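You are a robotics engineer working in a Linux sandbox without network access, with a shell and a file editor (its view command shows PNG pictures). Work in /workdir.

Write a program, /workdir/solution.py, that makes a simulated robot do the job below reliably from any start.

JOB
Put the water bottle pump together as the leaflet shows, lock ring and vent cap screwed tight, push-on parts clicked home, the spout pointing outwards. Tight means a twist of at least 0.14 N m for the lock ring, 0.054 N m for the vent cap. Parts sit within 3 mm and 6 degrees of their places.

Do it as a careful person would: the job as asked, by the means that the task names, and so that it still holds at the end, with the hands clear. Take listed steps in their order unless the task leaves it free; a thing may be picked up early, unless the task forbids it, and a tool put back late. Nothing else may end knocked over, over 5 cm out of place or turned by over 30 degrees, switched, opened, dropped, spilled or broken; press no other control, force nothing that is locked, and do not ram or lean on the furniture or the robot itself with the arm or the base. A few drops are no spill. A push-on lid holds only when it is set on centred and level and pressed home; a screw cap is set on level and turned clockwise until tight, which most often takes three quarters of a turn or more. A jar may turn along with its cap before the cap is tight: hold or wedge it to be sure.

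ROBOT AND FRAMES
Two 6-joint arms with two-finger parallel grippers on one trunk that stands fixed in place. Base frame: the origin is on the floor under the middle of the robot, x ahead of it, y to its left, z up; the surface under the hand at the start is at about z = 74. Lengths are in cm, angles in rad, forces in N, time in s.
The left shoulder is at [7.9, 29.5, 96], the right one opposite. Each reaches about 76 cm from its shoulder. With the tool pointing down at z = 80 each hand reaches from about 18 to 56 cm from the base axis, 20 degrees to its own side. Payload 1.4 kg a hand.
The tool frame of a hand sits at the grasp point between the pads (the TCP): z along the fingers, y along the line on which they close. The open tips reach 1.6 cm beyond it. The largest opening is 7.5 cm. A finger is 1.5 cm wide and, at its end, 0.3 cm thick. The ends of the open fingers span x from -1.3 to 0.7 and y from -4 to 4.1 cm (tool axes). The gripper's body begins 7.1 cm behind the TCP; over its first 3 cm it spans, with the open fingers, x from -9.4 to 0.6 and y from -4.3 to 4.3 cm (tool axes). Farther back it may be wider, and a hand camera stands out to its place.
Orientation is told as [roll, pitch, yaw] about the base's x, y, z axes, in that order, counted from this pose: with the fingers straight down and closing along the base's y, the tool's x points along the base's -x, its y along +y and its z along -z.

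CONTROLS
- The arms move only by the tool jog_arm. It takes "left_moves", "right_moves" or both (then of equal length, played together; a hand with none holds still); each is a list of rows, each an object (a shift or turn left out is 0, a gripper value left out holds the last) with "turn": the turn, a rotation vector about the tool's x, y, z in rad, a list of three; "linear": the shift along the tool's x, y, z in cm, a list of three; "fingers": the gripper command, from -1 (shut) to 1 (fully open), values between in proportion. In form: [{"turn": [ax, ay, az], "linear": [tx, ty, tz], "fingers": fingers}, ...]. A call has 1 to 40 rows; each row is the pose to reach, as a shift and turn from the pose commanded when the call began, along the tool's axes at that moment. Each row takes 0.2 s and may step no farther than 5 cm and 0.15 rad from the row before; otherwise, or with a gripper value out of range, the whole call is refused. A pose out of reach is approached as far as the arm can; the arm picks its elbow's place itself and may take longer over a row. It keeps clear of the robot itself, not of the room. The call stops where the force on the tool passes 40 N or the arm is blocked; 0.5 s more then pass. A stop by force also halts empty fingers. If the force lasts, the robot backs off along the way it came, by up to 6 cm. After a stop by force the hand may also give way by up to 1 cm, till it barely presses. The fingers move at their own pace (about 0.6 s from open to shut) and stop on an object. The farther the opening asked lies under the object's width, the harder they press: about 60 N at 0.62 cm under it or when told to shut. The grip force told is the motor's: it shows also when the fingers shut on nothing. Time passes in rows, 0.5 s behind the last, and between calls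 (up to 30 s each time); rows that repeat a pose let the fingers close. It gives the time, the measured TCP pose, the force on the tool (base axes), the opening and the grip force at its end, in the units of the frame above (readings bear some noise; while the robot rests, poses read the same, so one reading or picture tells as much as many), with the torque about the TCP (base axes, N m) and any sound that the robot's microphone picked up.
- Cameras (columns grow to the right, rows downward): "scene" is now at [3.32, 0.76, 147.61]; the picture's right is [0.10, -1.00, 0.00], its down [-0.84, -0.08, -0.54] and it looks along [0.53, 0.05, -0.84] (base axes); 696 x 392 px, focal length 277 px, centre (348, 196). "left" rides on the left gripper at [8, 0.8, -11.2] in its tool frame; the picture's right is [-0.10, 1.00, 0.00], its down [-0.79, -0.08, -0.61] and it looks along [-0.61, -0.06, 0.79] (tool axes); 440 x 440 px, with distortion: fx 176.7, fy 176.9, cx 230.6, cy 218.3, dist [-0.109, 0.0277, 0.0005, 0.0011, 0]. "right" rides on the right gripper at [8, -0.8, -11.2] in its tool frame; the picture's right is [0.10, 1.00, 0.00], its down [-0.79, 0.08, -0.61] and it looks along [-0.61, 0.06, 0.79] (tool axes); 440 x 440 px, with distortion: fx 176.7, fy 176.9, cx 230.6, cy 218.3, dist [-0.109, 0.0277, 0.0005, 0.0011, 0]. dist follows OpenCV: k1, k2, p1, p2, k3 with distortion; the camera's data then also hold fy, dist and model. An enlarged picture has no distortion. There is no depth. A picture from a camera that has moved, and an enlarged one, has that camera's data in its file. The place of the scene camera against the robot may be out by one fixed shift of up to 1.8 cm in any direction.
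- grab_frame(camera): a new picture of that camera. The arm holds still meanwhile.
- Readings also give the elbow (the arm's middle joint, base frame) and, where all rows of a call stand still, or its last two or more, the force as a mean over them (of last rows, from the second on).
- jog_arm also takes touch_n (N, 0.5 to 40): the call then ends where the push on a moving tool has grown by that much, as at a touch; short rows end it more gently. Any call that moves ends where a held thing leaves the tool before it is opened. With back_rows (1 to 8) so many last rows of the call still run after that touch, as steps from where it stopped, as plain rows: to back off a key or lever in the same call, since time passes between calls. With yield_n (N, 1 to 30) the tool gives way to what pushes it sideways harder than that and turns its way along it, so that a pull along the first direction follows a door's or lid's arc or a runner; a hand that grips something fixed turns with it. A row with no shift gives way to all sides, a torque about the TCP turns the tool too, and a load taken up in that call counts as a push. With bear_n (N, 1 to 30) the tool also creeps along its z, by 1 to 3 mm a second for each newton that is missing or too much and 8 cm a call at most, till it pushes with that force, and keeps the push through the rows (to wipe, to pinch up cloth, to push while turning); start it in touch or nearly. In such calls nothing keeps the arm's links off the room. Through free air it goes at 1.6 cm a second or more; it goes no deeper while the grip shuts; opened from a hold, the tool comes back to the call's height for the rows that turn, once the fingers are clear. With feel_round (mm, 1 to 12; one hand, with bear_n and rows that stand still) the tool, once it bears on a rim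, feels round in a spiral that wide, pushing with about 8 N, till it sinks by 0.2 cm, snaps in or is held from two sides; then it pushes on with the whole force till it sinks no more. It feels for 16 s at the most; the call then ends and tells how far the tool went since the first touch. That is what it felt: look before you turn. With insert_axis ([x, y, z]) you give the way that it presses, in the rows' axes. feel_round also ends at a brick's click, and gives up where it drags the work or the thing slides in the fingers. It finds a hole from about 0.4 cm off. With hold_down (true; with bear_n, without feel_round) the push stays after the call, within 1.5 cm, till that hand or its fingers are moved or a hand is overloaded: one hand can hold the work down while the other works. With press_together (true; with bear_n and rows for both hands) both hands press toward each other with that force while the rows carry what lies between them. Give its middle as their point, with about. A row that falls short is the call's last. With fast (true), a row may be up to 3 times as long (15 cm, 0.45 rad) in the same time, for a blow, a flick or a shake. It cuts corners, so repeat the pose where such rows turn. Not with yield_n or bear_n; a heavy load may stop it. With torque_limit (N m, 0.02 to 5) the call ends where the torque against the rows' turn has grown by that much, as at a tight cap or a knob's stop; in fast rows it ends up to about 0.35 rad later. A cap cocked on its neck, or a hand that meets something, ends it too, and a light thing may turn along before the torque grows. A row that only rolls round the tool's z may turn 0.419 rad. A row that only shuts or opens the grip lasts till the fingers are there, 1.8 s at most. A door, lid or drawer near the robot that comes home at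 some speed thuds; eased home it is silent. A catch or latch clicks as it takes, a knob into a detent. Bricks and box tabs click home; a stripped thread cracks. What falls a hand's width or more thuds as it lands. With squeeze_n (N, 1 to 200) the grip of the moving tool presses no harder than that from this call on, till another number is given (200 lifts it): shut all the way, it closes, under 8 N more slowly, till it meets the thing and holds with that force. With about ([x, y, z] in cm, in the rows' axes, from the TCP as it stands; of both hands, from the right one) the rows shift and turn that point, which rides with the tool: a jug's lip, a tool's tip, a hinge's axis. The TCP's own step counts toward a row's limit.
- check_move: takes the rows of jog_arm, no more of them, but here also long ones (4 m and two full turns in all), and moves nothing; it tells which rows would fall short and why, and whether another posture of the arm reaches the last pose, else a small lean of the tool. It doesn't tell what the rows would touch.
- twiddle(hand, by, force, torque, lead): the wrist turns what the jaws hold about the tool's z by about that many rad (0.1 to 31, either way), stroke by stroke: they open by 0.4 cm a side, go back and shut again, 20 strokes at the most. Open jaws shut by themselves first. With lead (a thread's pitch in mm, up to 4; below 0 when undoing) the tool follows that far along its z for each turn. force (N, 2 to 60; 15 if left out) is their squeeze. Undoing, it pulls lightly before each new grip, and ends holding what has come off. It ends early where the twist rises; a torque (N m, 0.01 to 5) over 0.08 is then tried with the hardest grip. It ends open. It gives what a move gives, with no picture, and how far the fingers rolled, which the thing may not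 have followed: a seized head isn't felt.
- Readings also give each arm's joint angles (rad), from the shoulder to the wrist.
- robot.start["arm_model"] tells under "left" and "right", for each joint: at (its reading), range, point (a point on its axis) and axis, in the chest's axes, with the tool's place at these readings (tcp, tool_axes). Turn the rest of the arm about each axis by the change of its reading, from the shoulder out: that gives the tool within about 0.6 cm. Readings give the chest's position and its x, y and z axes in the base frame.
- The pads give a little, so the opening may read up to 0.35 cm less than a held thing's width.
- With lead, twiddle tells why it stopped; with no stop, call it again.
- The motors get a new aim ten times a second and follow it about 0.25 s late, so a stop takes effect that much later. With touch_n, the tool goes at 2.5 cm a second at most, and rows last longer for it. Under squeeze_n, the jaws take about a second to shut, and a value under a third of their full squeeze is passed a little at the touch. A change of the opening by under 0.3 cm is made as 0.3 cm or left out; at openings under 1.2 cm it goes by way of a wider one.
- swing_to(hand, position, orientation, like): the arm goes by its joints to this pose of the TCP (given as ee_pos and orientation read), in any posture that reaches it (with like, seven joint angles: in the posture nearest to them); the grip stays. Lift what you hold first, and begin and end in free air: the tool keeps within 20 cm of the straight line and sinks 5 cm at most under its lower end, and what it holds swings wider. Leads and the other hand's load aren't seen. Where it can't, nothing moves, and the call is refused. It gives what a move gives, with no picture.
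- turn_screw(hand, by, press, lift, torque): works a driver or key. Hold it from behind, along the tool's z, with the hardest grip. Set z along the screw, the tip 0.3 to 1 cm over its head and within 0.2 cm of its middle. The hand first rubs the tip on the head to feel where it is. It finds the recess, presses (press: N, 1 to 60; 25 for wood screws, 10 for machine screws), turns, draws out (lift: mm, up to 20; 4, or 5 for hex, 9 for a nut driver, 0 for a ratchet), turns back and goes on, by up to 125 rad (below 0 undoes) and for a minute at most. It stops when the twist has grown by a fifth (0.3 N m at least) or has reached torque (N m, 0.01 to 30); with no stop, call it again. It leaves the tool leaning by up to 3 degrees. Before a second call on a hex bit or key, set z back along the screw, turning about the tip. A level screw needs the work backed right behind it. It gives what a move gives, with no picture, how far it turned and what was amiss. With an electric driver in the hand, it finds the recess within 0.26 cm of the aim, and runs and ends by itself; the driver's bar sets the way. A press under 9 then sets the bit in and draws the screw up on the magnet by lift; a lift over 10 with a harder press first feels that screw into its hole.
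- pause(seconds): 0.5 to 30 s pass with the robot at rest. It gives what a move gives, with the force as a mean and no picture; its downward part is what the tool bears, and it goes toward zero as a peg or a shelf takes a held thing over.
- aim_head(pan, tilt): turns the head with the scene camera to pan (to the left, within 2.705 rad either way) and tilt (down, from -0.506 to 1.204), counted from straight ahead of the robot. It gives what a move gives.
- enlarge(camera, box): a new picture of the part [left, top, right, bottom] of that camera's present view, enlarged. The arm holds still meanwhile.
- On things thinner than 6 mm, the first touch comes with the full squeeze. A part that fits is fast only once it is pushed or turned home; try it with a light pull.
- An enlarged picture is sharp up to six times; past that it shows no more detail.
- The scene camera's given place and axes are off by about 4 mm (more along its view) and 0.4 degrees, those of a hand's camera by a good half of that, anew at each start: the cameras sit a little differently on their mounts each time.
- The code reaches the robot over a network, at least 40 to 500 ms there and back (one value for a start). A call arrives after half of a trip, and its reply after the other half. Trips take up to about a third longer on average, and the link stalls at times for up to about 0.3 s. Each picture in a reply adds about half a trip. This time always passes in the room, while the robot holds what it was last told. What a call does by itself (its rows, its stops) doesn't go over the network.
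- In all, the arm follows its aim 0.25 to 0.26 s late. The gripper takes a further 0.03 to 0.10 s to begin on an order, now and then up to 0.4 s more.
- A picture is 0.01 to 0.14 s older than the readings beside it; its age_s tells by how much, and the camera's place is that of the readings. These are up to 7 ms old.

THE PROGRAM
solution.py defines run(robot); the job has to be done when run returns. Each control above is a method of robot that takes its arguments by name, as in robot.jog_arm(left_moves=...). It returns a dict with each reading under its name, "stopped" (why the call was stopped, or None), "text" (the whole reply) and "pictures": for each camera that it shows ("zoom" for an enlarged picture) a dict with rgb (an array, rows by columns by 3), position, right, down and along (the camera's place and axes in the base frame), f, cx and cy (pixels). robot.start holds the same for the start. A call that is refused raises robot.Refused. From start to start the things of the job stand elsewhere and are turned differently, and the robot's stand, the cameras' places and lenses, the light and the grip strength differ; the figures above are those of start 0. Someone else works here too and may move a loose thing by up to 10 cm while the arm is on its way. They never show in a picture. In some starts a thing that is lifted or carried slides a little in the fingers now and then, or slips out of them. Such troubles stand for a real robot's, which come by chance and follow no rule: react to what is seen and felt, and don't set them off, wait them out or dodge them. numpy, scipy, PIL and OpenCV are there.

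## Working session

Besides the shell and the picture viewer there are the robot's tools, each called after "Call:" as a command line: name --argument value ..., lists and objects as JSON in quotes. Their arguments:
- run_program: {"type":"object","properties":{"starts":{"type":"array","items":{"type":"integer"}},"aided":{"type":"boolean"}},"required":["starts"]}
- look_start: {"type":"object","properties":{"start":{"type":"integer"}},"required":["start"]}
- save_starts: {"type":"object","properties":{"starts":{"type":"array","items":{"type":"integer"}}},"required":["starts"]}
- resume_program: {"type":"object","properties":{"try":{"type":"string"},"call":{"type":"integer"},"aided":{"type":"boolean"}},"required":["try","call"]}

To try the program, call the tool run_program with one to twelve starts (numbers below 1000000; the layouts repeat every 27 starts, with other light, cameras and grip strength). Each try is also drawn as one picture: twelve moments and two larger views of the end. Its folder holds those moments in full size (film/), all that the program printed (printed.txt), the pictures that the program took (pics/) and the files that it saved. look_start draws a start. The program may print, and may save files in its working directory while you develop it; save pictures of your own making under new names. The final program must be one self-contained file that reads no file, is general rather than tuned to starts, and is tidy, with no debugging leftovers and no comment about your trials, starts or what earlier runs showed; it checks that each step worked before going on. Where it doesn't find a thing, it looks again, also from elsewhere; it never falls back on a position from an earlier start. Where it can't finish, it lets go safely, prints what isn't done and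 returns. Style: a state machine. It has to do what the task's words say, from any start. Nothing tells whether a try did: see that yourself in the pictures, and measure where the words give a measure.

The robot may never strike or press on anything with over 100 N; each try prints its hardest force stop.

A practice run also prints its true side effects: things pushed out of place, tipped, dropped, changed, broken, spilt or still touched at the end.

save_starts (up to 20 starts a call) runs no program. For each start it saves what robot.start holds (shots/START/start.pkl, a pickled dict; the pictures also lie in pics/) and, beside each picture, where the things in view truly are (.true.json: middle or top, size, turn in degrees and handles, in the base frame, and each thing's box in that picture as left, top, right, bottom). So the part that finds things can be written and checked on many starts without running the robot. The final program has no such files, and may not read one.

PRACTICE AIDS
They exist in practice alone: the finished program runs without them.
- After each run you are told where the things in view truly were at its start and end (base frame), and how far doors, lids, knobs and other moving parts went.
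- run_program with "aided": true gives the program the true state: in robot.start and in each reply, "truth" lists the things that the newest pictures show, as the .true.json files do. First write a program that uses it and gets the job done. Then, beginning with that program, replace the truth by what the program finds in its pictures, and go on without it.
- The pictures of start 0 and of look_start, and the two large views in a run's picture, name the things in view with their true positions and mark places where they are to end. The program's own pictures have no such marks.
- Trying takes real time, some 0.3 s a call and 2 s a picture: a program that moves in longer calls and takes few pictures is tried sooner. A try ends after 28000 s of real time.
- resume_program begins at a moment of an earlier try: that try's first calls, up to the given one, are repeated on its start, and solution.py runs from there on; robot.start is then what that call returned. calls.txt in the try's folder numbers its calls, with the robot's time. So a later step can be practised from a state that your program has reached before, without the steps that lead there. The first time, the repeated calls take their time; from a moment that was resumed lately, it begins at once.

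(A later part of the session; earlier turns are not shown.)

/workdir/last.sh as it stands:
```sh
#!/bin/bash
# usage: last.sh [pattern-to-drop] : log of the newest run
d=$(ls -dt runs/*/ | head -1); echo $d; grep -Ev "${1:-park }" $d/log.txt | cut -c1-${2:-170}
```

```bash
cd /workdir && ./last.sh 'fit#|park|hover'
```

```text
runs/024_start0/
[537 662] 0.6
[538 662] body 58 rel 311 z 4.40 tilt 0
[540 667] let_go
[548 676] station  
[548 676] move pump body 
[548 676] move pump body 
[548 676] move pump body 
[548 676] pick pump body left 0.00
[548 676] take pump body left 0.00
[548 676] reach pump body left 0.00
[556 694]   descend [-0.17 -0.03 -0.11  0.28  0.64  0.01] F [-0.  0.  3.  2.  8. -8.]
[558 697] put_down left 
[564 706]   descend [0.27 0.03 0.06 0.41 0.01 0.09] F [ -4.   0.   6. -15.   8.  -2.]
[566 711] station [] 24.73915982246399
[573 713] station  
[573 713] move pump body 
[573 713] move pump body 
[573 713] move pump body 
[573 713] pick pump body left 0.00
[573 713] take pump body left 0.00
[573 713] reach pump body left 0.00
[580 729]   descend [-0.01 -0.01 -0.04  0.27  0.67  0.21] F [-2.  0.  3. -7.  3.  1.]
[582 732] put_down left 
[589 741]   descend [ 0.1  -0.1  -0.04  0.27  0.22 -0.36] F [ -8.  -2.   3. -13. -11.  -6.]
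[591 744] station [] 22.046094179153442
[598 746] station  
[598 746] move pump body 
[598 746] move pump body 
[598 746] move pump body 
[598 746] pick pump body left 0.00
[598 746] take pump body left 0.00
[598 746] reach pump body left 0.00
[605 761]   descend [-0.07  0.15  0.01  0.19  0.55  0.3 ] F [ 0.  0.  3. -9.  3. -5.]
[607 765] put_down left 
[612 772]   descend [-0.27  0.02 -0.09  0.14  1.15 -0.04] F [  2.   1.   4. -25.   2.  -2.]
[614 775] station [] 22.870970964431763
[621 777] station  
[621 777] move pump body 
[621 777] move pump body 
[621 777] move pump body 
[621 777] pick pump body left 0.00
[621 777] take pump body left 0.00
[621 777] reach pump body left 0.00
[630 798]   descend [ 0.11 -0.04 -0.06  0.35  0.2   0.24] F [ -1.   0.   3. -10.   1.  -9.]
[632 801] put_down left 
[638 810]   descend [ 0.05  0.02 -0.03  0.31  0.54 -0.01] F [ -2.   0.   4. -17.   4.  -6.]
[640 814] station [] 25.73456048965454
[647 816] station  
[647 816] move pump body 
[647 816] move pump body 
[647 816] move pump body 
[647 816] pick pump body left 0.00
[647 816] take pump body left 0.00
[647 816] reach pump body left 0.00
[656 837]   descend [-0.04 -0.03 -0.06  0.16  0.58  0.29] F [-1.  1.  3. -9.  4. -8.]
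[658 840] put_down left 
[664 848]   descend [-0.07  0.02 -0.01  0.19  0.49 -0.19] F [ -3.   0.   4. -17.  -6.  -4.]
[666 852] station [] 23.796618461608887
[673 854] station  
[673 854] move pump body 
[673 854] move pump body 
[673 854] move pump body 
[673 854] pick pump body left 0.00
[673 854] take pump body left 0.00
[673 854] reach pump body left 0.00
[679 868]   descend [-0.06 -0.04 -0.1  -0.26  0.52 -0.39] F [ 1.  0.  3. -7.  8. -8.]
[681 872] put_down left 
[687 880]   descend [ 0.04 -0.24  0.02  0.67  0.23 -0.26] F [-3. -1.  4. -9. -2. -8.]
[689 884] station [] 23.335972547531128
[696 886] station  
[696 886] move pump body 
[696 886] move pump body 
[696 886] move pump body 
[696 886] pick pump body left 0.00
[696 886] take pump body left 0.00
[696 886] reach pump body left 0.00
[704 904]   descend [-0.08 -0.02  0.04  0.28  0.49  0.31] F [-2. -1.  2. -7.  3. -7.]
[706 908] put_down left 
[711 915]   descend [ 0.12  0.23 -0.02  0.44  0.07  0.49] F [  0.   1.   4. -17.   5.  -8.]
[713 918] station [] 19.191966772079468
[720 920] station  
[720 920] move pump body 
[720 920] move pump body 
[720 920] move pump body 
[720 920] pick pump body left 0.00
[720 920] take pump body left 0.00
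[720 920] reach pump body left 0.00
[727 936]   descend [ 0.04  0.   -0.    0.35  0.33  0.26] F [ 0.  2.  4. -6.  4. -3.]
[729 939] put_down left 
[736 950]   descend [-0.12  0.01 -0.02  0.39  0.31 -0.2 ] F [-2.  0.  2. -7.  4. -7.]
[738 954] station [] 23.710208892822266
[745 956] station  
[745 956] move pump body 
[745 956] move pump body 
[745 956] move pump body 
[745 956] pick pump body left 0.00
[745 956] take pump body left 0.00
[745 956] reach pump body left 0.00
[754 977]   descend [-0.06  0.06 -0.08  0.34  0.32  0.71] F [-5. -1.  1. -7.  3.  2.]
[756 980] put_down left 
[762 989]   descend [-0.    0.03 -0.07  0.47  0.21  0.33] F [ -1.   1.   3. -15.  -6.  -7.]
[764 993] station [] 22.541297674179077
[771 994] station  
[771 994] move pump body 
[771 994] move pump body 
[771 994] move pump body 
[771 994] pick pump body left 0.00
[771 994] take pump body left 0.00
[771 994] reach pump body left 0.00
[780 1014]   descend [-0.11 -0.11 -0.09  0.46  0.41  0.33] F [-2.  1.  2. -9.  9.  0.]
[782 1018] put_down left 
[788 1027]   descend [ 0.23  0.16 -0.08  0.65 -0.43  0.3 ] F [-7. -1.  2. -5. -2. -6.]
[790 1030] station [] 22.502512216567993
[797 1032] station  
[797 1032] move pump body 
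[797 1032] move pump body 
[797 1032] move pump body 
[797 1032] pick pump body left 0.00
[797 1032] take pump body left 0.00
[797 1032] reach pump body left 0.00
[807 1055]   descend [-0.05  0.04 -0.07  0.31  0.56  0.51] F [ -4.  -0.   3. -10.   3.  -3.]
[809 1058] put_down left 
[814 1065]   descend [ 0.03 -0.01 -0.06  0.36  0.15  0.12] F [ -2.   2.   5. -16.  -2.  -7.]
[816 1068] station [] 21.84505558013916
[823 1070] station  
[823 1070] move pump body 
[823 1070] move pump body 
[823 1070] move pump body 
[823 1070] pick pump body left 0.00
[823 1070] take pump body left 0.00
[823 1070] reach pump body left 0.00
[831 1088]   descend [-0.11 -0.06 -0.13  0.35  0.82  0.23] F [ -0.   0.   3. -12.   4.  -9.]
[833 1092] put_down left 
[839 1101]   descend [ 0.12 -0.07 -0.03  0.55 -0.19  0.11] F [ -2.   0.   3. -17.   0.  -8.]
[841 1104] station [] 23.22538161277771
[848 1106] station  
[848 1106] move pump body 
[848 1106] move pump body 
[848 1106] move pump body 
[848 1106] pick pump body left 0.00
[848 1106] take pump body left 0.00
[848 1106] reach pump body left 0.00
[855 1122]   descend [-0.07 -0.02  0.03  0.18  0.56  0.42] F [-4.  0.  3. -8.  7. -6.]
[857 1125] put_down left 
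[863 1134]   descend [-0.   -0.07 -0.06  0.41  0.23 -0.1 ] F [ -2.   0.   3. -13.   4.  -6.]
[865 1138] station [] 22.190322637557983
[872 1139] station  
[872 1139] move pump body 
[872 1139] move pump body 
[872 1139] move pump body 
[872 1139] pick pump body left 0.00
[872 1139] take pump body left 0.00
[872 1139] reach pump body left 0.00
[878 1153]   descend [-0.34 -0.08 -0.23  0.33  1.01  0.15] F [-4.  0.  2. -7. -2. -3.]
[880 1156] put_down left 
[886 1166]   descend [ 0.22 -0.12 -0.    0.56 -0.51 -0.37] F [-9. -2.  2. -7. -8. -6.]
[888 1169] station [] 20.623552560806274
[895 1171] station  
[895 1171] move pump body 
[895 1171] move pump body 
[895 1171] move pump body 
[895 1171] pick pump body left 0.00
[895 1171] take pump body left 0.00
[895 1171] reach pump body left 0.00
[905 1193]   descend [ 0.05 -0.07 -0.09  0.6  -0.13  0.31] F [ -3.  -1.   2.  -6.   3. -10.]
[907 1196] put_down left 
[912 1203]   descend [-0.09 -0.09  0.    0.38  0.52  0.12] F [ -0.   1.   5. -23.  -2.  -7.]
[914 1206] station [] 23.72064781188965
[921 1208] station  
[921 1208] move pump body 
[921 1208] move pump body 
[921 1208] move pump body 
[921 1208] pick pump body left 0.00
[921 1208] take pump body left 0.00
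[921 1208] reach pump body left 0.00
[927 1222]   descend [-0.1   0.04 -0.16  0.42  0.8   0.06] F [-0.  1.  3. -8.  1.  3.]
[929 1226] put_down left 
[935 1235]   descend [-0.08 -0.03  0.11  0.45  0.16  0.08] F [-3. -0.  1. -5.  6. -2.]
[937 1238] station [] 25.055075883865356
[944 1240] station  
[944 1240] move pump body 
[944 1240] move pump body 
[944 1240] move pump body 
[944 1240] pick pump body left 0.00
[944 1240] take pump body left 0.00
[944 1240] reach pump body left 0.00
[952 1260]   descend [ 0.17  0.08  0.1   0.55 -0.31  0.46] F [-2.  1.  2. -7.  5. -5.]
[954 1263] put_down left 
[960 1272]   descend [ 0.04 -0.09 -0.02  0.45  0.07  0.08] F [ -1.   0.   4. -17.   8.  -3.]
[962 1275] station [] 25.568702459335327
[969 1277] station  
[969 1277] move pump body 
[969 1277] move pump body 
[969 1277] move pump body 
[969 1277] pick pump body left 0.00
[969 1277] take pump body left 0.00
[969 1277] reach pump body left 0.00
[978 1298]   descend [-0.1  -0.08 -0.01  0.46  0.34  0.3 ] F [-1.  0.  3. -3.  8. -2.]
[980 1301] put_down left 
[988 1314]   descend [ 0.08  0.13 -0.03  0.46 -0.2   0.17] F [ -2.  -1.   2. -15.   6.  -8.]
[990 1318] station [] 28.76969861984253
[997 1320] station  
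[997 1320] move pump body 
[997 1320] move pump body 
[997 1320] move pump body 
[997 1320] pick pump body left 0.00
[997 1320] take pump body left 0.00
[997 1320] reach pump body left 0.00
[1003 1334]   descend [ 0.08 -0.01  0.    0.31 -0.14  0.4 ] F [ -5.  -1.   1. -10.  -3.  -3.]
[1005 1337] put_down left 
[1010 1344]   descend [-0.34 -0.01  0.03  0.4   0.91  0.33] F [ -2.   1.   4. -11.   1.  -3.]
[1012 1348] station [] 18.610630989074707
[1019 1349] station  
[1019 1349] move pump body 
[1019 1349] move pump body 
[1019 1349] move pump body 
[1019 1349] pick pump body left 0.00
[1019 1349] take pump body left 0.00
[1019 1349] reach pump body left 0.00
[1028 1369]   descend [-0.12 -0.06 -0.01  0.48  0.44  0.41] F [-1.  2.  3. -8.  5. -3.]
[1030 1373] put_down left 
[1036 1382]   descend [ 0.13  0.11 -0.11  0.47 -0.28  0.61] F [ -3.   0.   3. -11.  -2.  -8.]
[1038 1386] station [] 22.993296146392822
[1045 1388] station  
[1045 1388] move pump body 
[1045 1388] move pump body 
[1045 1388] move pump body 
[1045 1388] pick pump body left 0.00
[1045 1388] take pump body left 0.00
[1045 1388] reach pump body left 0.00
[1054 1409]   descend [ 0.12  0.    0.03  0.31 -0.02  0.48] F [-2. -0.  1. -7.  1. -2.]
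[1056 1412] put_down left 
[1061 1419]   descend [-0.11 -0.04  0.01  0.42  0.65  0.1 ] F [ -2.   1.   5. -18.   1.  -6.]
[1063 1422] station [] 20.17200493812561
[1070 1424] station  
[1070 1424] move pump body 
[1070 1424] move pump body 
[1070 1424] move pump body 
[1070 1424] pick pump body left 0.00
[1070 1424] take pump body left 0.00
[1070 1424] reach pump body left 0.00
[1079 1444]   descend [-0.02 -0.13 -0.16  0.4   0.26  0.01] F [-3.  0.  3. -7.  5.  0.]
[1081 1448] put_down left 
[1089 1461]   descend [-0.37 -0.19 -0.04  0.34  0.68 -0.59] F [ -5.  -1.   2. -14.  -9. -10.]
[1091 1464] station [] 32.86129903793335
[1098 1467] station  
[1098 1467] move pump body 
[1098 1467] move pump body 
[1098 1467] move pump body 
[1098 1467] pick pump body left 0.00
[1098 1467] take pump body left 0.00
[1098 1467] reach pump body left 0.00
[1107 1487]   descend [-0.06  0.05 -0.19  0.27  0.49  0.64] F [-4.  0.  2. -9.  1. -3.]
[1109 1490] put_down left 
[1114 1497]   descend [ 0.03  0.07 -0.    0.43  0.22  0.33] F [ -0.   2.   5. -14.  -3.  -8.]
[1116 1500] station [] 22.93316650390625
[1123 1502] station  
[1123 1502] move pump body 
[1123 1502] move pump body 
[1123 1502] move pump body 
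[1123 1502] pick pump body left 0.00
[1123 1502] take pump body left 0.00
[1123 1502] reach pump body left 0.00
[1131 1520]   descend [-0.04 -0.01 -0.06  0.44  0.29  0.57] F [ -3.  -0.   3. -10.   6.   1.]
[1133 1524] put_down left 
[1139 1533]   descend [ 0.31 -0.07  0.02  0.68 -0.56  0.24] F [-4. -0.  0. -7.  6. -7.]
[1141 1537] station [] 23.614860773086548
[1148 1539] station  
[1148 1539] move pump body 
[1148 1539] move pump body 
[1148 1539] move pump body 
[1148 1539] pick pump body left 0.00
[1148 1539] take pump body left 0.00
[1148 1539] reach pump body left 0.00
[1159 1564]   descend [ 0.04 -0.   -0.02  0.41  0.13  0.6 ] F [-3. -0.  2. -5.  6. -4.]
[1161 1568] put_down left 
[1166 1574]   descend [ 0.27  0.02 -0.    0.48 -0.38  0.1 ] F [ -2.   1.   4. -16.   6.  -8.]
[1168 1578] station [] 23.39288830757141
[1175 1580] station  
[1175 1580] move pump body 
[1175 1580] move pump body 
[1175 1580] move pump body 
[1175 1580] pick pump body left 0.00
[1175 1580] take pump body left 0.00
[1175 1580] reach pump body left 0.00
[1185 1602]   descend [ 0.09 -0.02 -0.11  0.62  0.26 -0.25] F [ -1.   0.   3. -11.   4.   2.]
[1187 1606] put_down left 
[1193 1615]   descend [ 0.23  0.03 -0.04  0.56 -0.4   0.33] F [ -6.  -1.   2. -11.   1.  -5.]
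[1195 1618] station [] 23.57854390144348
[1202 1620] station  
[1202 1620] move pump body 
[1202 1620] move pump body 
[1202 1620] move pump body 
[1202 1620] pick pump body left 0.00
[1202 1620] take pump body left 0.00
[1202 1620] reach pump body left 0.00
[1211 1640]   descend [-0.02 -0.   -0.09  0.31  0.4   0.72] F [  0.   1.   4. -12.   5.  -5.]
[1213 1643] put_down left 
[1218 1650]   descend [ 0.02  0.06 -0.07  0.35  0.28  0.51] F [ -3.   1.   4. -18.  -7.  -8.]
[1220 1653] station [] 19.60294532775879
[1227 1655] station  
[1227 1655] move pump body 
[1227 1655] move pump body 
[1227 1655] move pump body 
[1227 1655] pick pump body left 0.00
[1227 1655] take pump body left 0.00
[1227 1655] reach pump body left 0.00
[1233 1669]   descend [-0.14 -0.05 -0.35  0.3   0.93  0.51] F [-1.  0.  2. -8. -2. -1.]
[1235 1672] put_down left 
[1240 1680]   descend [ 0.02 -0.01 -0.06  0.4   0.28  0.34] F [ -3.  -1.   5. -11.   3. -11.]
[1242 1683] station [] 19.41464877128601
[1249 1685] station  
[1249 1685] move pump body 
[1249 1685] move pump body 
[1249 1685] move pump body 
[1249 1685] pick pump body left 0.00
[1249 1685] take pump body left 0.00
[1249 1685] reach pump body left 0.00
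[1256 1702]   descend [-0.01 -0.08 -0.24  0.24  0.43  0.  ] F [-5. -0.  2. -8. -2.  9.]
[1258 1705] put_down left 
[1263 1712]   descend [ 0.29  0.16 -0.01  0.51 -0.54  0.68] F [ -3.   0.   5. -21.   5.  -5.]
[1265 1715] station [] 19.001240491867065
[1272 1717] station  
[1272 1717] move pump body 
[1272 1717] move pump body 
[1272 1717] move pump body 
[1272 1717] pick pump body left 0.00
[1272 1717] take pump body left 0.00
[1272 1717] reach pump body left 0.00
[1278 1731]   descend [ 0.02 -0.02 -0.25  0.37  0.23  0.76] F [-2. -0.  2. -9. -3. -2.]
[1280 1734] put_down left 
[1285 1741]   descend [-0.13  0.15  0.02  0.39  0.5   0.47] F [ -4.  -1.   3. -14.  -1.  -9.]
[1287 1745] station [] 21.576807737350464
[1294 1747] station  
[1294 1747] move pump body 
[1294 1747] move pump body 
[1294 1747] move pump body 
[1294 1747] pick pump body left 0.00
[1294 1747] take pump body left 0.00
[1294 1747] reach pump body left 0.00
[1302 1766]   descend [-0.13 -0.01 -0.11  0.12  0.89  0.94] F [ -2.   0.   3. -10.   3.  -1.]
[1304 1770] put_down left 
[1310 1779]   descend [ 0.01 -0.04 -0.05  0.47  0.38  0.18] F [ -1.   1.   5. -20.   1.  -2.]
[1312 1782] station [] 24.216275691986084
[1319 1784] station  
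[1319 1784] move pump body 
[1319 1784] move pump body 
[1319 1784] move pump body 
[1319 1784] pick pump body left 0.00
[1319 1784] take pump body left 0.00
[1319 1784] reach pump body left 0.00
[1326 1800]   descend [-0.16 -0.08 -0.15  0.37  0.81  0.35] F [-2.  1.  2. -8.  0.  0.]
[1328 1803] put_down left 
[1335 1815]   descend [-0.1  -0.12 -0.05  0.41  0.37 -0.63] F [ -3.  -0.   2. -15.  -5.  -5.]
[1337 1818] station [] 22.53878116607666
[1344 1820] station  
[1344 1820] move pump body 
[1344 1820] move pump body 
[1344 1820] move pump body 
[1344 1820] pick pump body left 0.00
[1344 1820] take pump body left 0.00
[1344 1820] reach pump body left 0.00
< truncated lines 364-2949 >
...]
[6978 9658] put_down left 
[6984 9666]   descend [ 0.1   0.22 -0.    0.41 -0.22  0.53] F [ -6.   0.   4. -16.  -3. -14.]
[6986 9669] station [] 25.516791820526123
[6993 9671] station  
[6993 9671] move pump body 
[6993 9671] move pump body 
[6993 9671] move pump body 
[6993 9671] pick pump body left 0.00
[6993 9671] take pump body left 0.00
[6993 9671] reach pump body left 0.00
[7000 9687]   descend [-0.21 -0.06 -0.27  0.18  0.67  0.34] F [-4.  0.  2. -4. -3. -6.]
[7002 9691] put_down left 
[7007 9698]   descend [ 0.09  0.13 -0.01  0.49 -0.16  0.58] F [  1.   2.   4. -16.  11.  -3.]
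[7009 9701] station [] 24.356531620025635
[7016 9703] station  
[7016 9703] move pump body 
[7016 9703] move pump body 
[7016 9703] move pump body 
[7016 9703] pick pump body left 0.00
[7016 9703] take pump body left 0.00
[7016 9703] reach pump body left 0.00
[7022 9717]   descend [-0.22 -0.09 -0.18  0.28  0.81  0.14] F [-3.  1.  2. -7. -2. -1.]
[7024 9720] put_down left 
[7032 9731]   descend [-0.18  0.23  0.03  0.3   0.27  0.74] F [ -6.  -1.   6. -16. -14.  -6.]
[7033 9733]    REPLY jog_arm None left hand out of reach, approached as far as the arm can: row 1 (row 1: the arm can't take that pose from this posture; short by 0.0 cm 
[7034 9735] station [] 26.057122230529785
[7041 9737] station  
[7041 9737] move pump body 
[7041 9737] move pump body 
[7041 9737] move pump body 
[7041 9737] pick pump body left 0.00
[7041 9737] take pump body left 0.00
[7041 9737] reach pump body left 0.00
[7058 9775]   descend [-0.46 -0.03 -0.47  0.34 -1.32 -0.01] F [-5. -1.  1. -7. -4. -6.]
[7060 9778] put_down left 
[7073 9800]   descend [ 0.02  0.12 -0.03  0.31 -2.3  -0.1 ] F [-4.  0.  3. -6.  2. -6.]
[7075 9804] station [] 42.931658029556274
[7082 9806] station  
[7082 9806] move pump body 
[7082 9806] move pump body 
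[7082 9806] move pump body 
[7082 9806] pick pump body left 0.00
[7082 9806] take pump body left 0.00
[7082 9806] reach pump body left 0.00
[7099 9844]   descend [-0.42 -0.05 -0.35  0.14 -1.59 -0.26] F [-2.  1.  0. -4.  4. -9.]
[7101 9847] put_down left 
[7114 9869]   descend [ 1.49  0.52  0.13  1.44 -5.1   0.27] F [ -7.  -1.   5. -10.   8.  -7.]
[7116 9872] station [] 42.9758505821228
[7123 9874] station  
[7123 9874] move pump body 
[7123 9874] move pump body 
[7123 9874] move pump body 
[7123 9874] pick pump body left 0.00
[7123 9874] take pump body left 0.00
[7123 9874] reach pump body left 0.00
[7142 9916]   descend [-0.34 -0.14 -0.49  0.38 -1.36 -0.05] F [-4. -1.  1. -4. -1. -7.]
[7144 9920] put_down left 
[7155 9940]   descend [ 0.35 -0.22  0.08  0.15 -2.93  0.25] F [-3.  0.  2. -6.  0. -7.]
[7157 9944] station [] 45.3201003074646
[7164 9946] station  
[7164 9946] move pump body 
[7164 9946] move pump body 
[7164 9946] move pump body 
[7164 9946] pick pump body left 0.00
[7164 9946] take pump body left 0.00
[7164 9946] reach pump body left 0.00
[7183 9988]   descend [-0.5  -0.05 -0.39  0.04 -1.55 -0.06] F [-3.  1.  0. -6. -1. -7.]
[7185 9991] put_down left 
[7195 10010]   descend [-0.19 -0.12  0.06  0.21 -1.87  0.14] F [ -4.  -0.   1.  -9.   5. -11.]
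[7197 10013] station [] 40.49325633049011
[7204 10015] station  
[7204 10015] move pump body 
[7204 10015] move pump body 
[7204 10015] move pump body 
[7204 10015] pick pump body left 0.00
[7204 10015] take pump body left 0.00
[7204 10015] reach pump body left 0.00
[7221 10053]   descend [-0.23 -0.04 -0.33  0.51 -1.7  -0.26] F [ -1.   0.   1. -10.  -3.  -8.]
[7223 10056] put_down left 
[7231 10070]   descend [-0.39  0.01  0.02  0.48 -1.57 -0.07] F [ -5.  -0.   2. -12.  11.  -8.]
[7233 10073] station [] 36.331544637680054
[7240 10075] station  
[7240 10075] move pump body 
[7240 10075] move pump body 
[7240 10075] move pump body 
[7240 10075] pick pump body left 0.00
[7240 10075] take pump body left 0.00
[7240 10075] reach pump body left 0.00
[7259 10118]   descend [-0.61 -0.03 -0.53  0.24 -1.23  0.06] F [-1.  1. -0. -5. -1. -2.]
[7261 10122] put_down left 
[7272 10140]   descend [-0.28 -0.13 -0.01  0.3  -1.95 -0.03] F [ -5.  -1.   2. -10.   3.  -8.]
[7274 10143] station [] 47.464595556259155
[7281 10145] station  
[7281 10145] move pump body 
[7281 10145] move pump body 
[7281 10145] move pump body 
[7281 10145] pick pump body left 0.00
[7281 10145] take pump body left 0.00
[7281 10145] reach pump body left 0.00
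[7300 10188]   descend [-0.51 -0.11 -0.46  0.33 -1.3  -0.03] F [-4. -1.  0. -4.  2. -3.]
[7302 10191] put_down left 
[7313 10211]   descend [-0.46 -0.1  -0.13  0.17 -1.66 -0.35] F [ -4.   1.   2. -10.   4.  -7.]
[7315 10214] station [] 51.53983783721924
[7322 10216] station  
[7322 10216] move pump body 
[7322 10216] move pump body 
[7322 10216] move pump body 
[7322 10216] pick pump body left 0.00
[7322 10216] take pump body left 0.00
[7322 10216] reach pump body left 0.00
[7339 10254]   descend [-0.37  0.02 -0.42  0.26 -1.71 -0.19] F [ 0.  2.  0. -4.  3. -6.]
[7341 10258] put_down left 
[7352 10278]   descend [ 0.08 -0.02  0.01  0.46 -2.28  0.28] F [ -3.  -1.   4. -10.   9.  -6.]
[7354 10282] station [] 47.952796936035156
[7361 10284] station  
[7361 10284] move pump body 
[7361 10284] move pump body 
[7361 10284] move pump body 
[7361 10284] pick pump body left 0.00
[7361 10284] take pump body left 0.00
[7361 10284] reach pump body left 0.00
[7379 10324]   descend [-0.33 -0.12 -0.46  0.5  -1.49 -0.07] F [-3.  0.  1. -7. -3. -6.]
[7381 10328] put_down left 
[7393 10349]   descend [ 1.28 -0.06  0.12  0.5  -4.91 -0.21] F [ -5.   0.   3. -12.   9.  -4.]
[7395 10352] station [] 48.959083795547485
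[7402 10354] station  
[7402 10354] move pump body 
[7402 10354] move pump body 
[7402 10354] move pump body 
[7402 10354] pick pump body left 0.00
[7402 10354] take pump body left 0.00
[7402 10354] reach pump body left 0.00
[7421 10396]   descend [-0.53 -0.07 -0.54  0.12 -1.34 -0.02] F [ 1. -1. -1. -6.  6. -4.]
[7423 10400] put_down left 
[7435 10421]   descend [-0.11  0.01 -0.08  0.84 -2.24  0.37] F [-4. -0.  3. -2. -4. -4.]
[7437 10425] station [] 53.012075901031494
[7444 10427] station  
[7444 10427] move pump body 
[7444 10427] move pump body 
[7444 10427] move pump body 
[7444 10427] pick pump body left 0.00
[7444 10427] take pump body left 0.00
[7444 10427] reach pump body left 0.00
[7462 10467]   descend [-0.33 -0.07 -0.41  0.59 -1.47 -0.09] F [-0.  0.  1. -5.  3. -9.]
[7464 10470] put_down left 
[7475 10489]   descend [-0.32  0.09  0.07  0.53 -2.03 -0.05] F [-7.  0.  0. -8.  1. -7.]
[7477 10493] station [] 48.55498433113098
[7484 10495] station  
[7484 10495] move pump body 
[7484 10495] move pump body 
[7484 10495] move pump body 
[7484 10495] pick pump body left 0.00
[7484 10495] take pump body left 0.00
[7484 10495] reach pump body left 0.00
[7501 10532]   descend [-0.38  0.03 -0.36  0.12 -1.73  0.09] F [-2. -0.  0. -8.  0. -5.]
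[7503 10536] put_down left 
[7514 10556]   descend [-0.28 -0.13 -0.07  0.5  -1.75 -0.08] F [-7. -1.  2. -8. -2. -4.]
[7516 10560] station [] 45.55309462547302
[7523 10562] station  
[7523 10562] move pump body 
[7523 10562] move pump body 
[7523 10562] move pump body 
[7523 10562] pick pump body left 0.00
[7523 10562] take pump body left 0.00
[7523 10562] reach pump body left 0.00
[7540 10599]   descend [-0.27 -0.21 -0.46  0.39 -1.5  -0.07] F [-5. -0.  1. -4. -7. -8.]
[7542 10603] put_down left 
[7554 10625]   descend [ 0.05 -0.01 -0.11  0.25 -2.39 -0.1 ] F [ -5.   1.   2. -10.  -3.  -6.]
[7556 10628] station [] 51.74008917808533
[7563 10630] station  
[7563 10630] move pump body 
[7563 10630] move pump body 
[7563 10630] move pump body 
[7563 10630] pick pump body left 0.00
[7563 10630] take pump body left 0.00
[7563 10630] reach pump body left 0.00
[7582 10672]   descend [-0.44 -0.01 -0.42  0.15 -1.54  0.08] F [ -2.   0.   2.  -6.   3. -10.]
[7584 10676] put_down left 
[7595 10697]   descend [ 0.   -0.06  0.06  0.55 -2.23 -0.04] F [-4. -2.  2. -8.  4. -9.]
[7597 10700] station [] 43.786505699157715
[7604 10702] station  
[7604 10702] move pump body 
[7604 10702] move pump body 
[7604 10702] move pump body 
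[7604 10702] pick pump body left 0.00
[7604 10702] take pump body left 0.00
[7604 10702] reach pump body left 0.00
[7622 10742]   descend [-0.29 -0.08 -0.42  0.48 -1.62  0.09] F [-3. -1.  1. -6.  2. -7.]
[7624 10745] put_down left 
[7635 10765]   descend [-0.16  0.18 -0.06  0.37 -2.39  0.18] F [-4.  0.  0. -6. -9. -9.]
[7637 10769] station [] 46.932554483413696
[7644 10771] station  
[7644 10771] move pump body 
[7644 10771] move pump body 
[7644 10771] move pump body 
[7644 10771] pick pump body left 0.00
[7644 10771] take pump body left 0.00
[7644 10771] reach pump body left 0.00
[7663 10814]   descend [-0.65 -0.08 -0.52  0.1  -1.25  0.02] F [-4.  0. -0. -4.  0. -8.]
[7665 10817] put_down left 
[7677 10839]   descend [-0.51 -0.09 -0.17  0.55 -1.43 -0.18] F [-6. -1.  1. -4. -3. -9.]
[7679 10842] station [] 50.368807315826416
[7686 10844] station  
[7686 10844] move pump body 
[7686 10844] move pump body 
[7686 10844] move pump body 
[7686 10844] pick pump body left 0.00
[7686 10844] take pump body left 0.00
[7686 10844] reach pump body left 0.00
[7704 10885]   descend [-0.35 -0.1  -0.41  0.5  -1.57  0.06] F [-1.  0.  1. -6.  1. -6.]
[7706 10888] put_down left 
[7717 10907]   descend [-0.49 -0.   -0.09  0.07 -1.71 -0.13] F [-6.  0.  0. -5.  4. -5.]
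[7719 10911] station [] 45.83012890815735
[7726 10913] station  
[7726 10913] move pump body 
[7726 10913] move pump body 
[7726 10913] move pump body 
[7726 10913] pick pump body left 0.00
[7726 10913] take pump body left 0.00
[7726 10913] reach pump body left 0.00
[7744 10952]   descend [-0.15 -0.16 -0.31  0.14 -2.15 -0.19] F [  1.  -0.   1.  -5.   5. -12.]
[7746 10956] put_down left 
[7757 10975]   descend [-0.44 -0.16 -0.1   0.28 -1.72  0.34] F [-7. -1.  2. -7. -6. -2.]
[7759 10978] station [] 42.345391511917114
[7766 10980] station  
[7766 10980] move pump body 
[7766 10980] move pump body 
[7766 10980] move pump body 
[7766 10980] pick pump body left 0.00
[7766 10980] take pump body left 0.00
[7766 10980] reach pump body left 0.00
[7784 11019]   descend [-0.35 -0.09 -0.4   0.38 -1.53 -0.16] F [ -3.   1.   0.  -6.  -4. -13.]
[7786 11023] put_down left 
[7798 11045]   descend [-0.49 -0.07 -0.01  0.3  -1.73 -0.06] F [-5.  0.  2. -1.  8. -8.]
[7800 11048] station [] 46.75444793701172
[7807 11050] station  
[7807 11050] move pump body 
[7807 11050] move pump body 
[7807 11050] move pump body 
[7807 11050] pick pump body left 0.00
[7807 11050] take pump body left 0.00
[7807 11050] reach pump body left 0.00
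[7826 11092]   descend [-0.58 -0.05 -0.44  0.09 -1.35 -0.03] F [ -1.   0.  -0.  -3.   4. -12.]
[7828 11095] put_down left 
[7837 11111]   descend [-0.33 -0.15 -0.03  0.34 -1.7  -0.15] F [-5. -0.  1. -8.  3. -8.]
[7839 11115] station [] 40.50646424293518
[7846 11117] station  
[7846 11117] move pump body 
[7846 11117] move pump body 
[7846 11117] move pump body 
[7846 11117] pick pump body left 0.00
[7846 11117] take pump body left 0.00
[7846 11117] reach pump body left 0.00
[7864 11156]   descend [-0.3  -0.04 -0.33  0.49 -1.68  0.16] F [-3. -0. -0. -6. -2. -9.]
[7866 11160] put_down left 
[7878 11181]   descend [-0.51  0.12 -0.09  0.49 -1.7   0.14] F [-6. -1.  2. -3.  8. -4.]
[7880 11184] station [] 45.399824380874634
[7887 11186] station  
[7887 11186] move pump body 
[7887 11186] move pump body 
[7887 11186] move pump body 
[7887 11186] pick pump body left 0.00
[7887 11186] take pump body left 0.00
[7887 11186] reach pump body left 0.00
[7905 11226]   descend [-0.46 -0.07 -0.46  0.01 -1.6  -0.01] F [-4.  0.  0. -5. -1. -6.]
[7907 11230] put_down left 
[7919 11251]   descend [-0.33 -0.14 -0.01  0.6  -2.03  0.19] F [-7. -2.  2. -5.  0.  1.]
[7921 11254] station [] 44.19000816345215
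[7928 11256] station  
[7928 11256] move pump body 
[7928 11256] move pump body 
[7928 11256] move pump body 
[7928 11256] pick pump body left 0.00
[7928 11256] take pump body left 0.00
[7928 11256] reach pump body left 0.00
[7944 11292]   descend [-0.37 -0.17 -0.33  0.41 -1.58  0.29] F [-3. -1.  0. -5. -1. -5.]
[7946 11295] put_down left 
[7958 11317]   descend [-0.66  0.08  0.04  0.48 -1.71 -0.  ] F [-6.  0.  1. -1.  9. -8.]
[7960 11320] station [] 43.99440312385559
[7967 11322] station  
[7967 11322] move pump body 
[7967 11322] move pump body 
[7967 11322] move pump body 
[7967 11322] pick pump body left 0.00
[7967 11322] take pump body left 0.00
[7967 11322] reach pump body left 0.00
[7986 11364]   descend [-0.59 -0.04 -0.49  0.11 -1.39  0.  ] F [-2.  0. -0. -4. -5. -8.]
[7988 11368] put_down left 
[7999 11387]   descend [-0.27 -0.16 -0.12  0.22 -1.71 -0.23] F [-7. -1.  2. -8. -1. -9.]
[8001 11390] station [] 44.912665605545044
[8008 11392] station  
[8008 11392] move pump body 
[8008 11392] move pump body 
[8008 11392] move pump body 
[8008 11392] pick pump body left 0.00
[8008 11392] take pump body left 0.00
[8008 11392] reach pump body left 0.00
[8026 11432]   descend [-0.37 -0.13 -0.48  0.32 -1.48  0.03] F [-1.  0.  0. -7. -2. -5.]
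[8028 11435] put_down left 
[8037 11452]    REPLY jog_arm stopped in row 8 (left hand): the force on the tool passed its limit at 40 N (the readings are from after the stop); the commanded pose is n
[8037 11452] Traceback (most recent call last):
  File "solution.py", line 2073, in dev_run
    try: fn(robot)
         ~~^^^^^^^
  File "solution.py", line 2105, in main
    S.find(); t=time.time(); w=H.station([CAP],True); log('station',[a.side for a in w],time.time()-t)
                               ~~~~~~~~~^^^^^^^^^^^^
  File "solution.py", line 2039, in g
    return fn(self,*a,**k)
  File "solution.py", line 1764, in station
    if not any(self.move(self.body, way) for way in (places, halfway, sorted(nearer, key=lambda p: p[0]))):
           ~~~^^^^^^^^^^^^^^^^^^^^^^^^^^^^^^^^^^^^^^^^^^^^^^^^^^^^^^^^^^^^^^^^^^^^^^^^^^^^^^^^^^^^^^^^^^^^
  File "solution.py", line 1764, in <genexpr>
    if not any(self.move(self.body, way) for way in (places, halfway, sorted(nearer, key=lambda p: p[0]))):
               ~~~~~~~~~^^^^^^^^^^^^^^^^
  File "solution.py", line 2039, in g
    return fn(self,*a,**k)
  File "solution.py", line 1676, in move
    self.put_down(grasp.arm, place)
    ~~~~~~~~~~~~~^^^^^^^^^^^^^^^^^^
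  File "solution.py", line 2039, in g
    return fn(self,*a,**k)
  File "solution.py", line 1618, in put_down
    ~~~~~~~~~^^^^^^^^^^^^^^^^^^^^^^^^^^^^^^^^^^^^^^^^^^^^^^^^^^^^
             ~~~~~~^^^^^^^^^^^^^^^^^^^^^
    self.set_joints(q, chosen)
    ~~~~~~~~~~~~~~~^^^^^^^^^^^
  File "solution.py", line 948, in set_joints
    self.run([back, back, back, (back + end) / 2, end, end, end, end - way * EASE])
    ~~~~~~~~^^^^^^^^^^^^^^^^^^^^^^^^^^^^^^^^^^^^^^^^^^^^^^^^^^^^^^^^^^^^^^^^^^^^^^^
  File "solution.py", line 891, in run
    raise Setback(f"the {self.side} arm stopped: {trouble}")
<run_path>.Setback: the left arm stopped: stopped in row 8 (left hand): the force on the tool passed its limit at 40 N (the readings are from after the stop); the command

[8037 11452] real 8106 s
```

```bash
cd /workdir; ls; wc -l src/*; cat mk.sh; cat last.sh; df -h . | tail -1; du -sh runs
```

```text
__pycache__
base0.py
cal_body.py
cal_fing.py
cal_parts.py
calib.py
exp
exp_common.py
kin0.py
kinerr.py
last.sh
lib.py
mk.sh
models0.py
mont.py
pics
plot.py
rec.py
runs
shots
solution.py
src
start0
tmp
  102 src/a_geometry.py
  161 src/b_shapes.py
  133 src/c_parts.py
  141 src/d_fit.py
   62 src/e_chain.py
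  128 src/f_belief.py
  290 src/g_arm.py
  313 src/h_sight.py
  135 src/i_plan.py
  158 src/j_hands.py
  215 src/k_bench.py
  159 src/l_fit.py
 1997 total
#!/bin/bash
# usage: mk.sh experiment.py  -> solution.py = src + experiment
cat src/*.py "$@" > solution.py; python -m py_compile solution.py
#!/bin/bash
# usage: last.sh [pattern-to-drop] : log of the newest run
d=$(ls -dt runs/*/ | head -1); echo $d; grep -Ev "${1:-park }" $d/log.txt | cut -c1-${2:-170}
/dev/vda        252G  4.8G   77G   6% /
3.4G	runs
```

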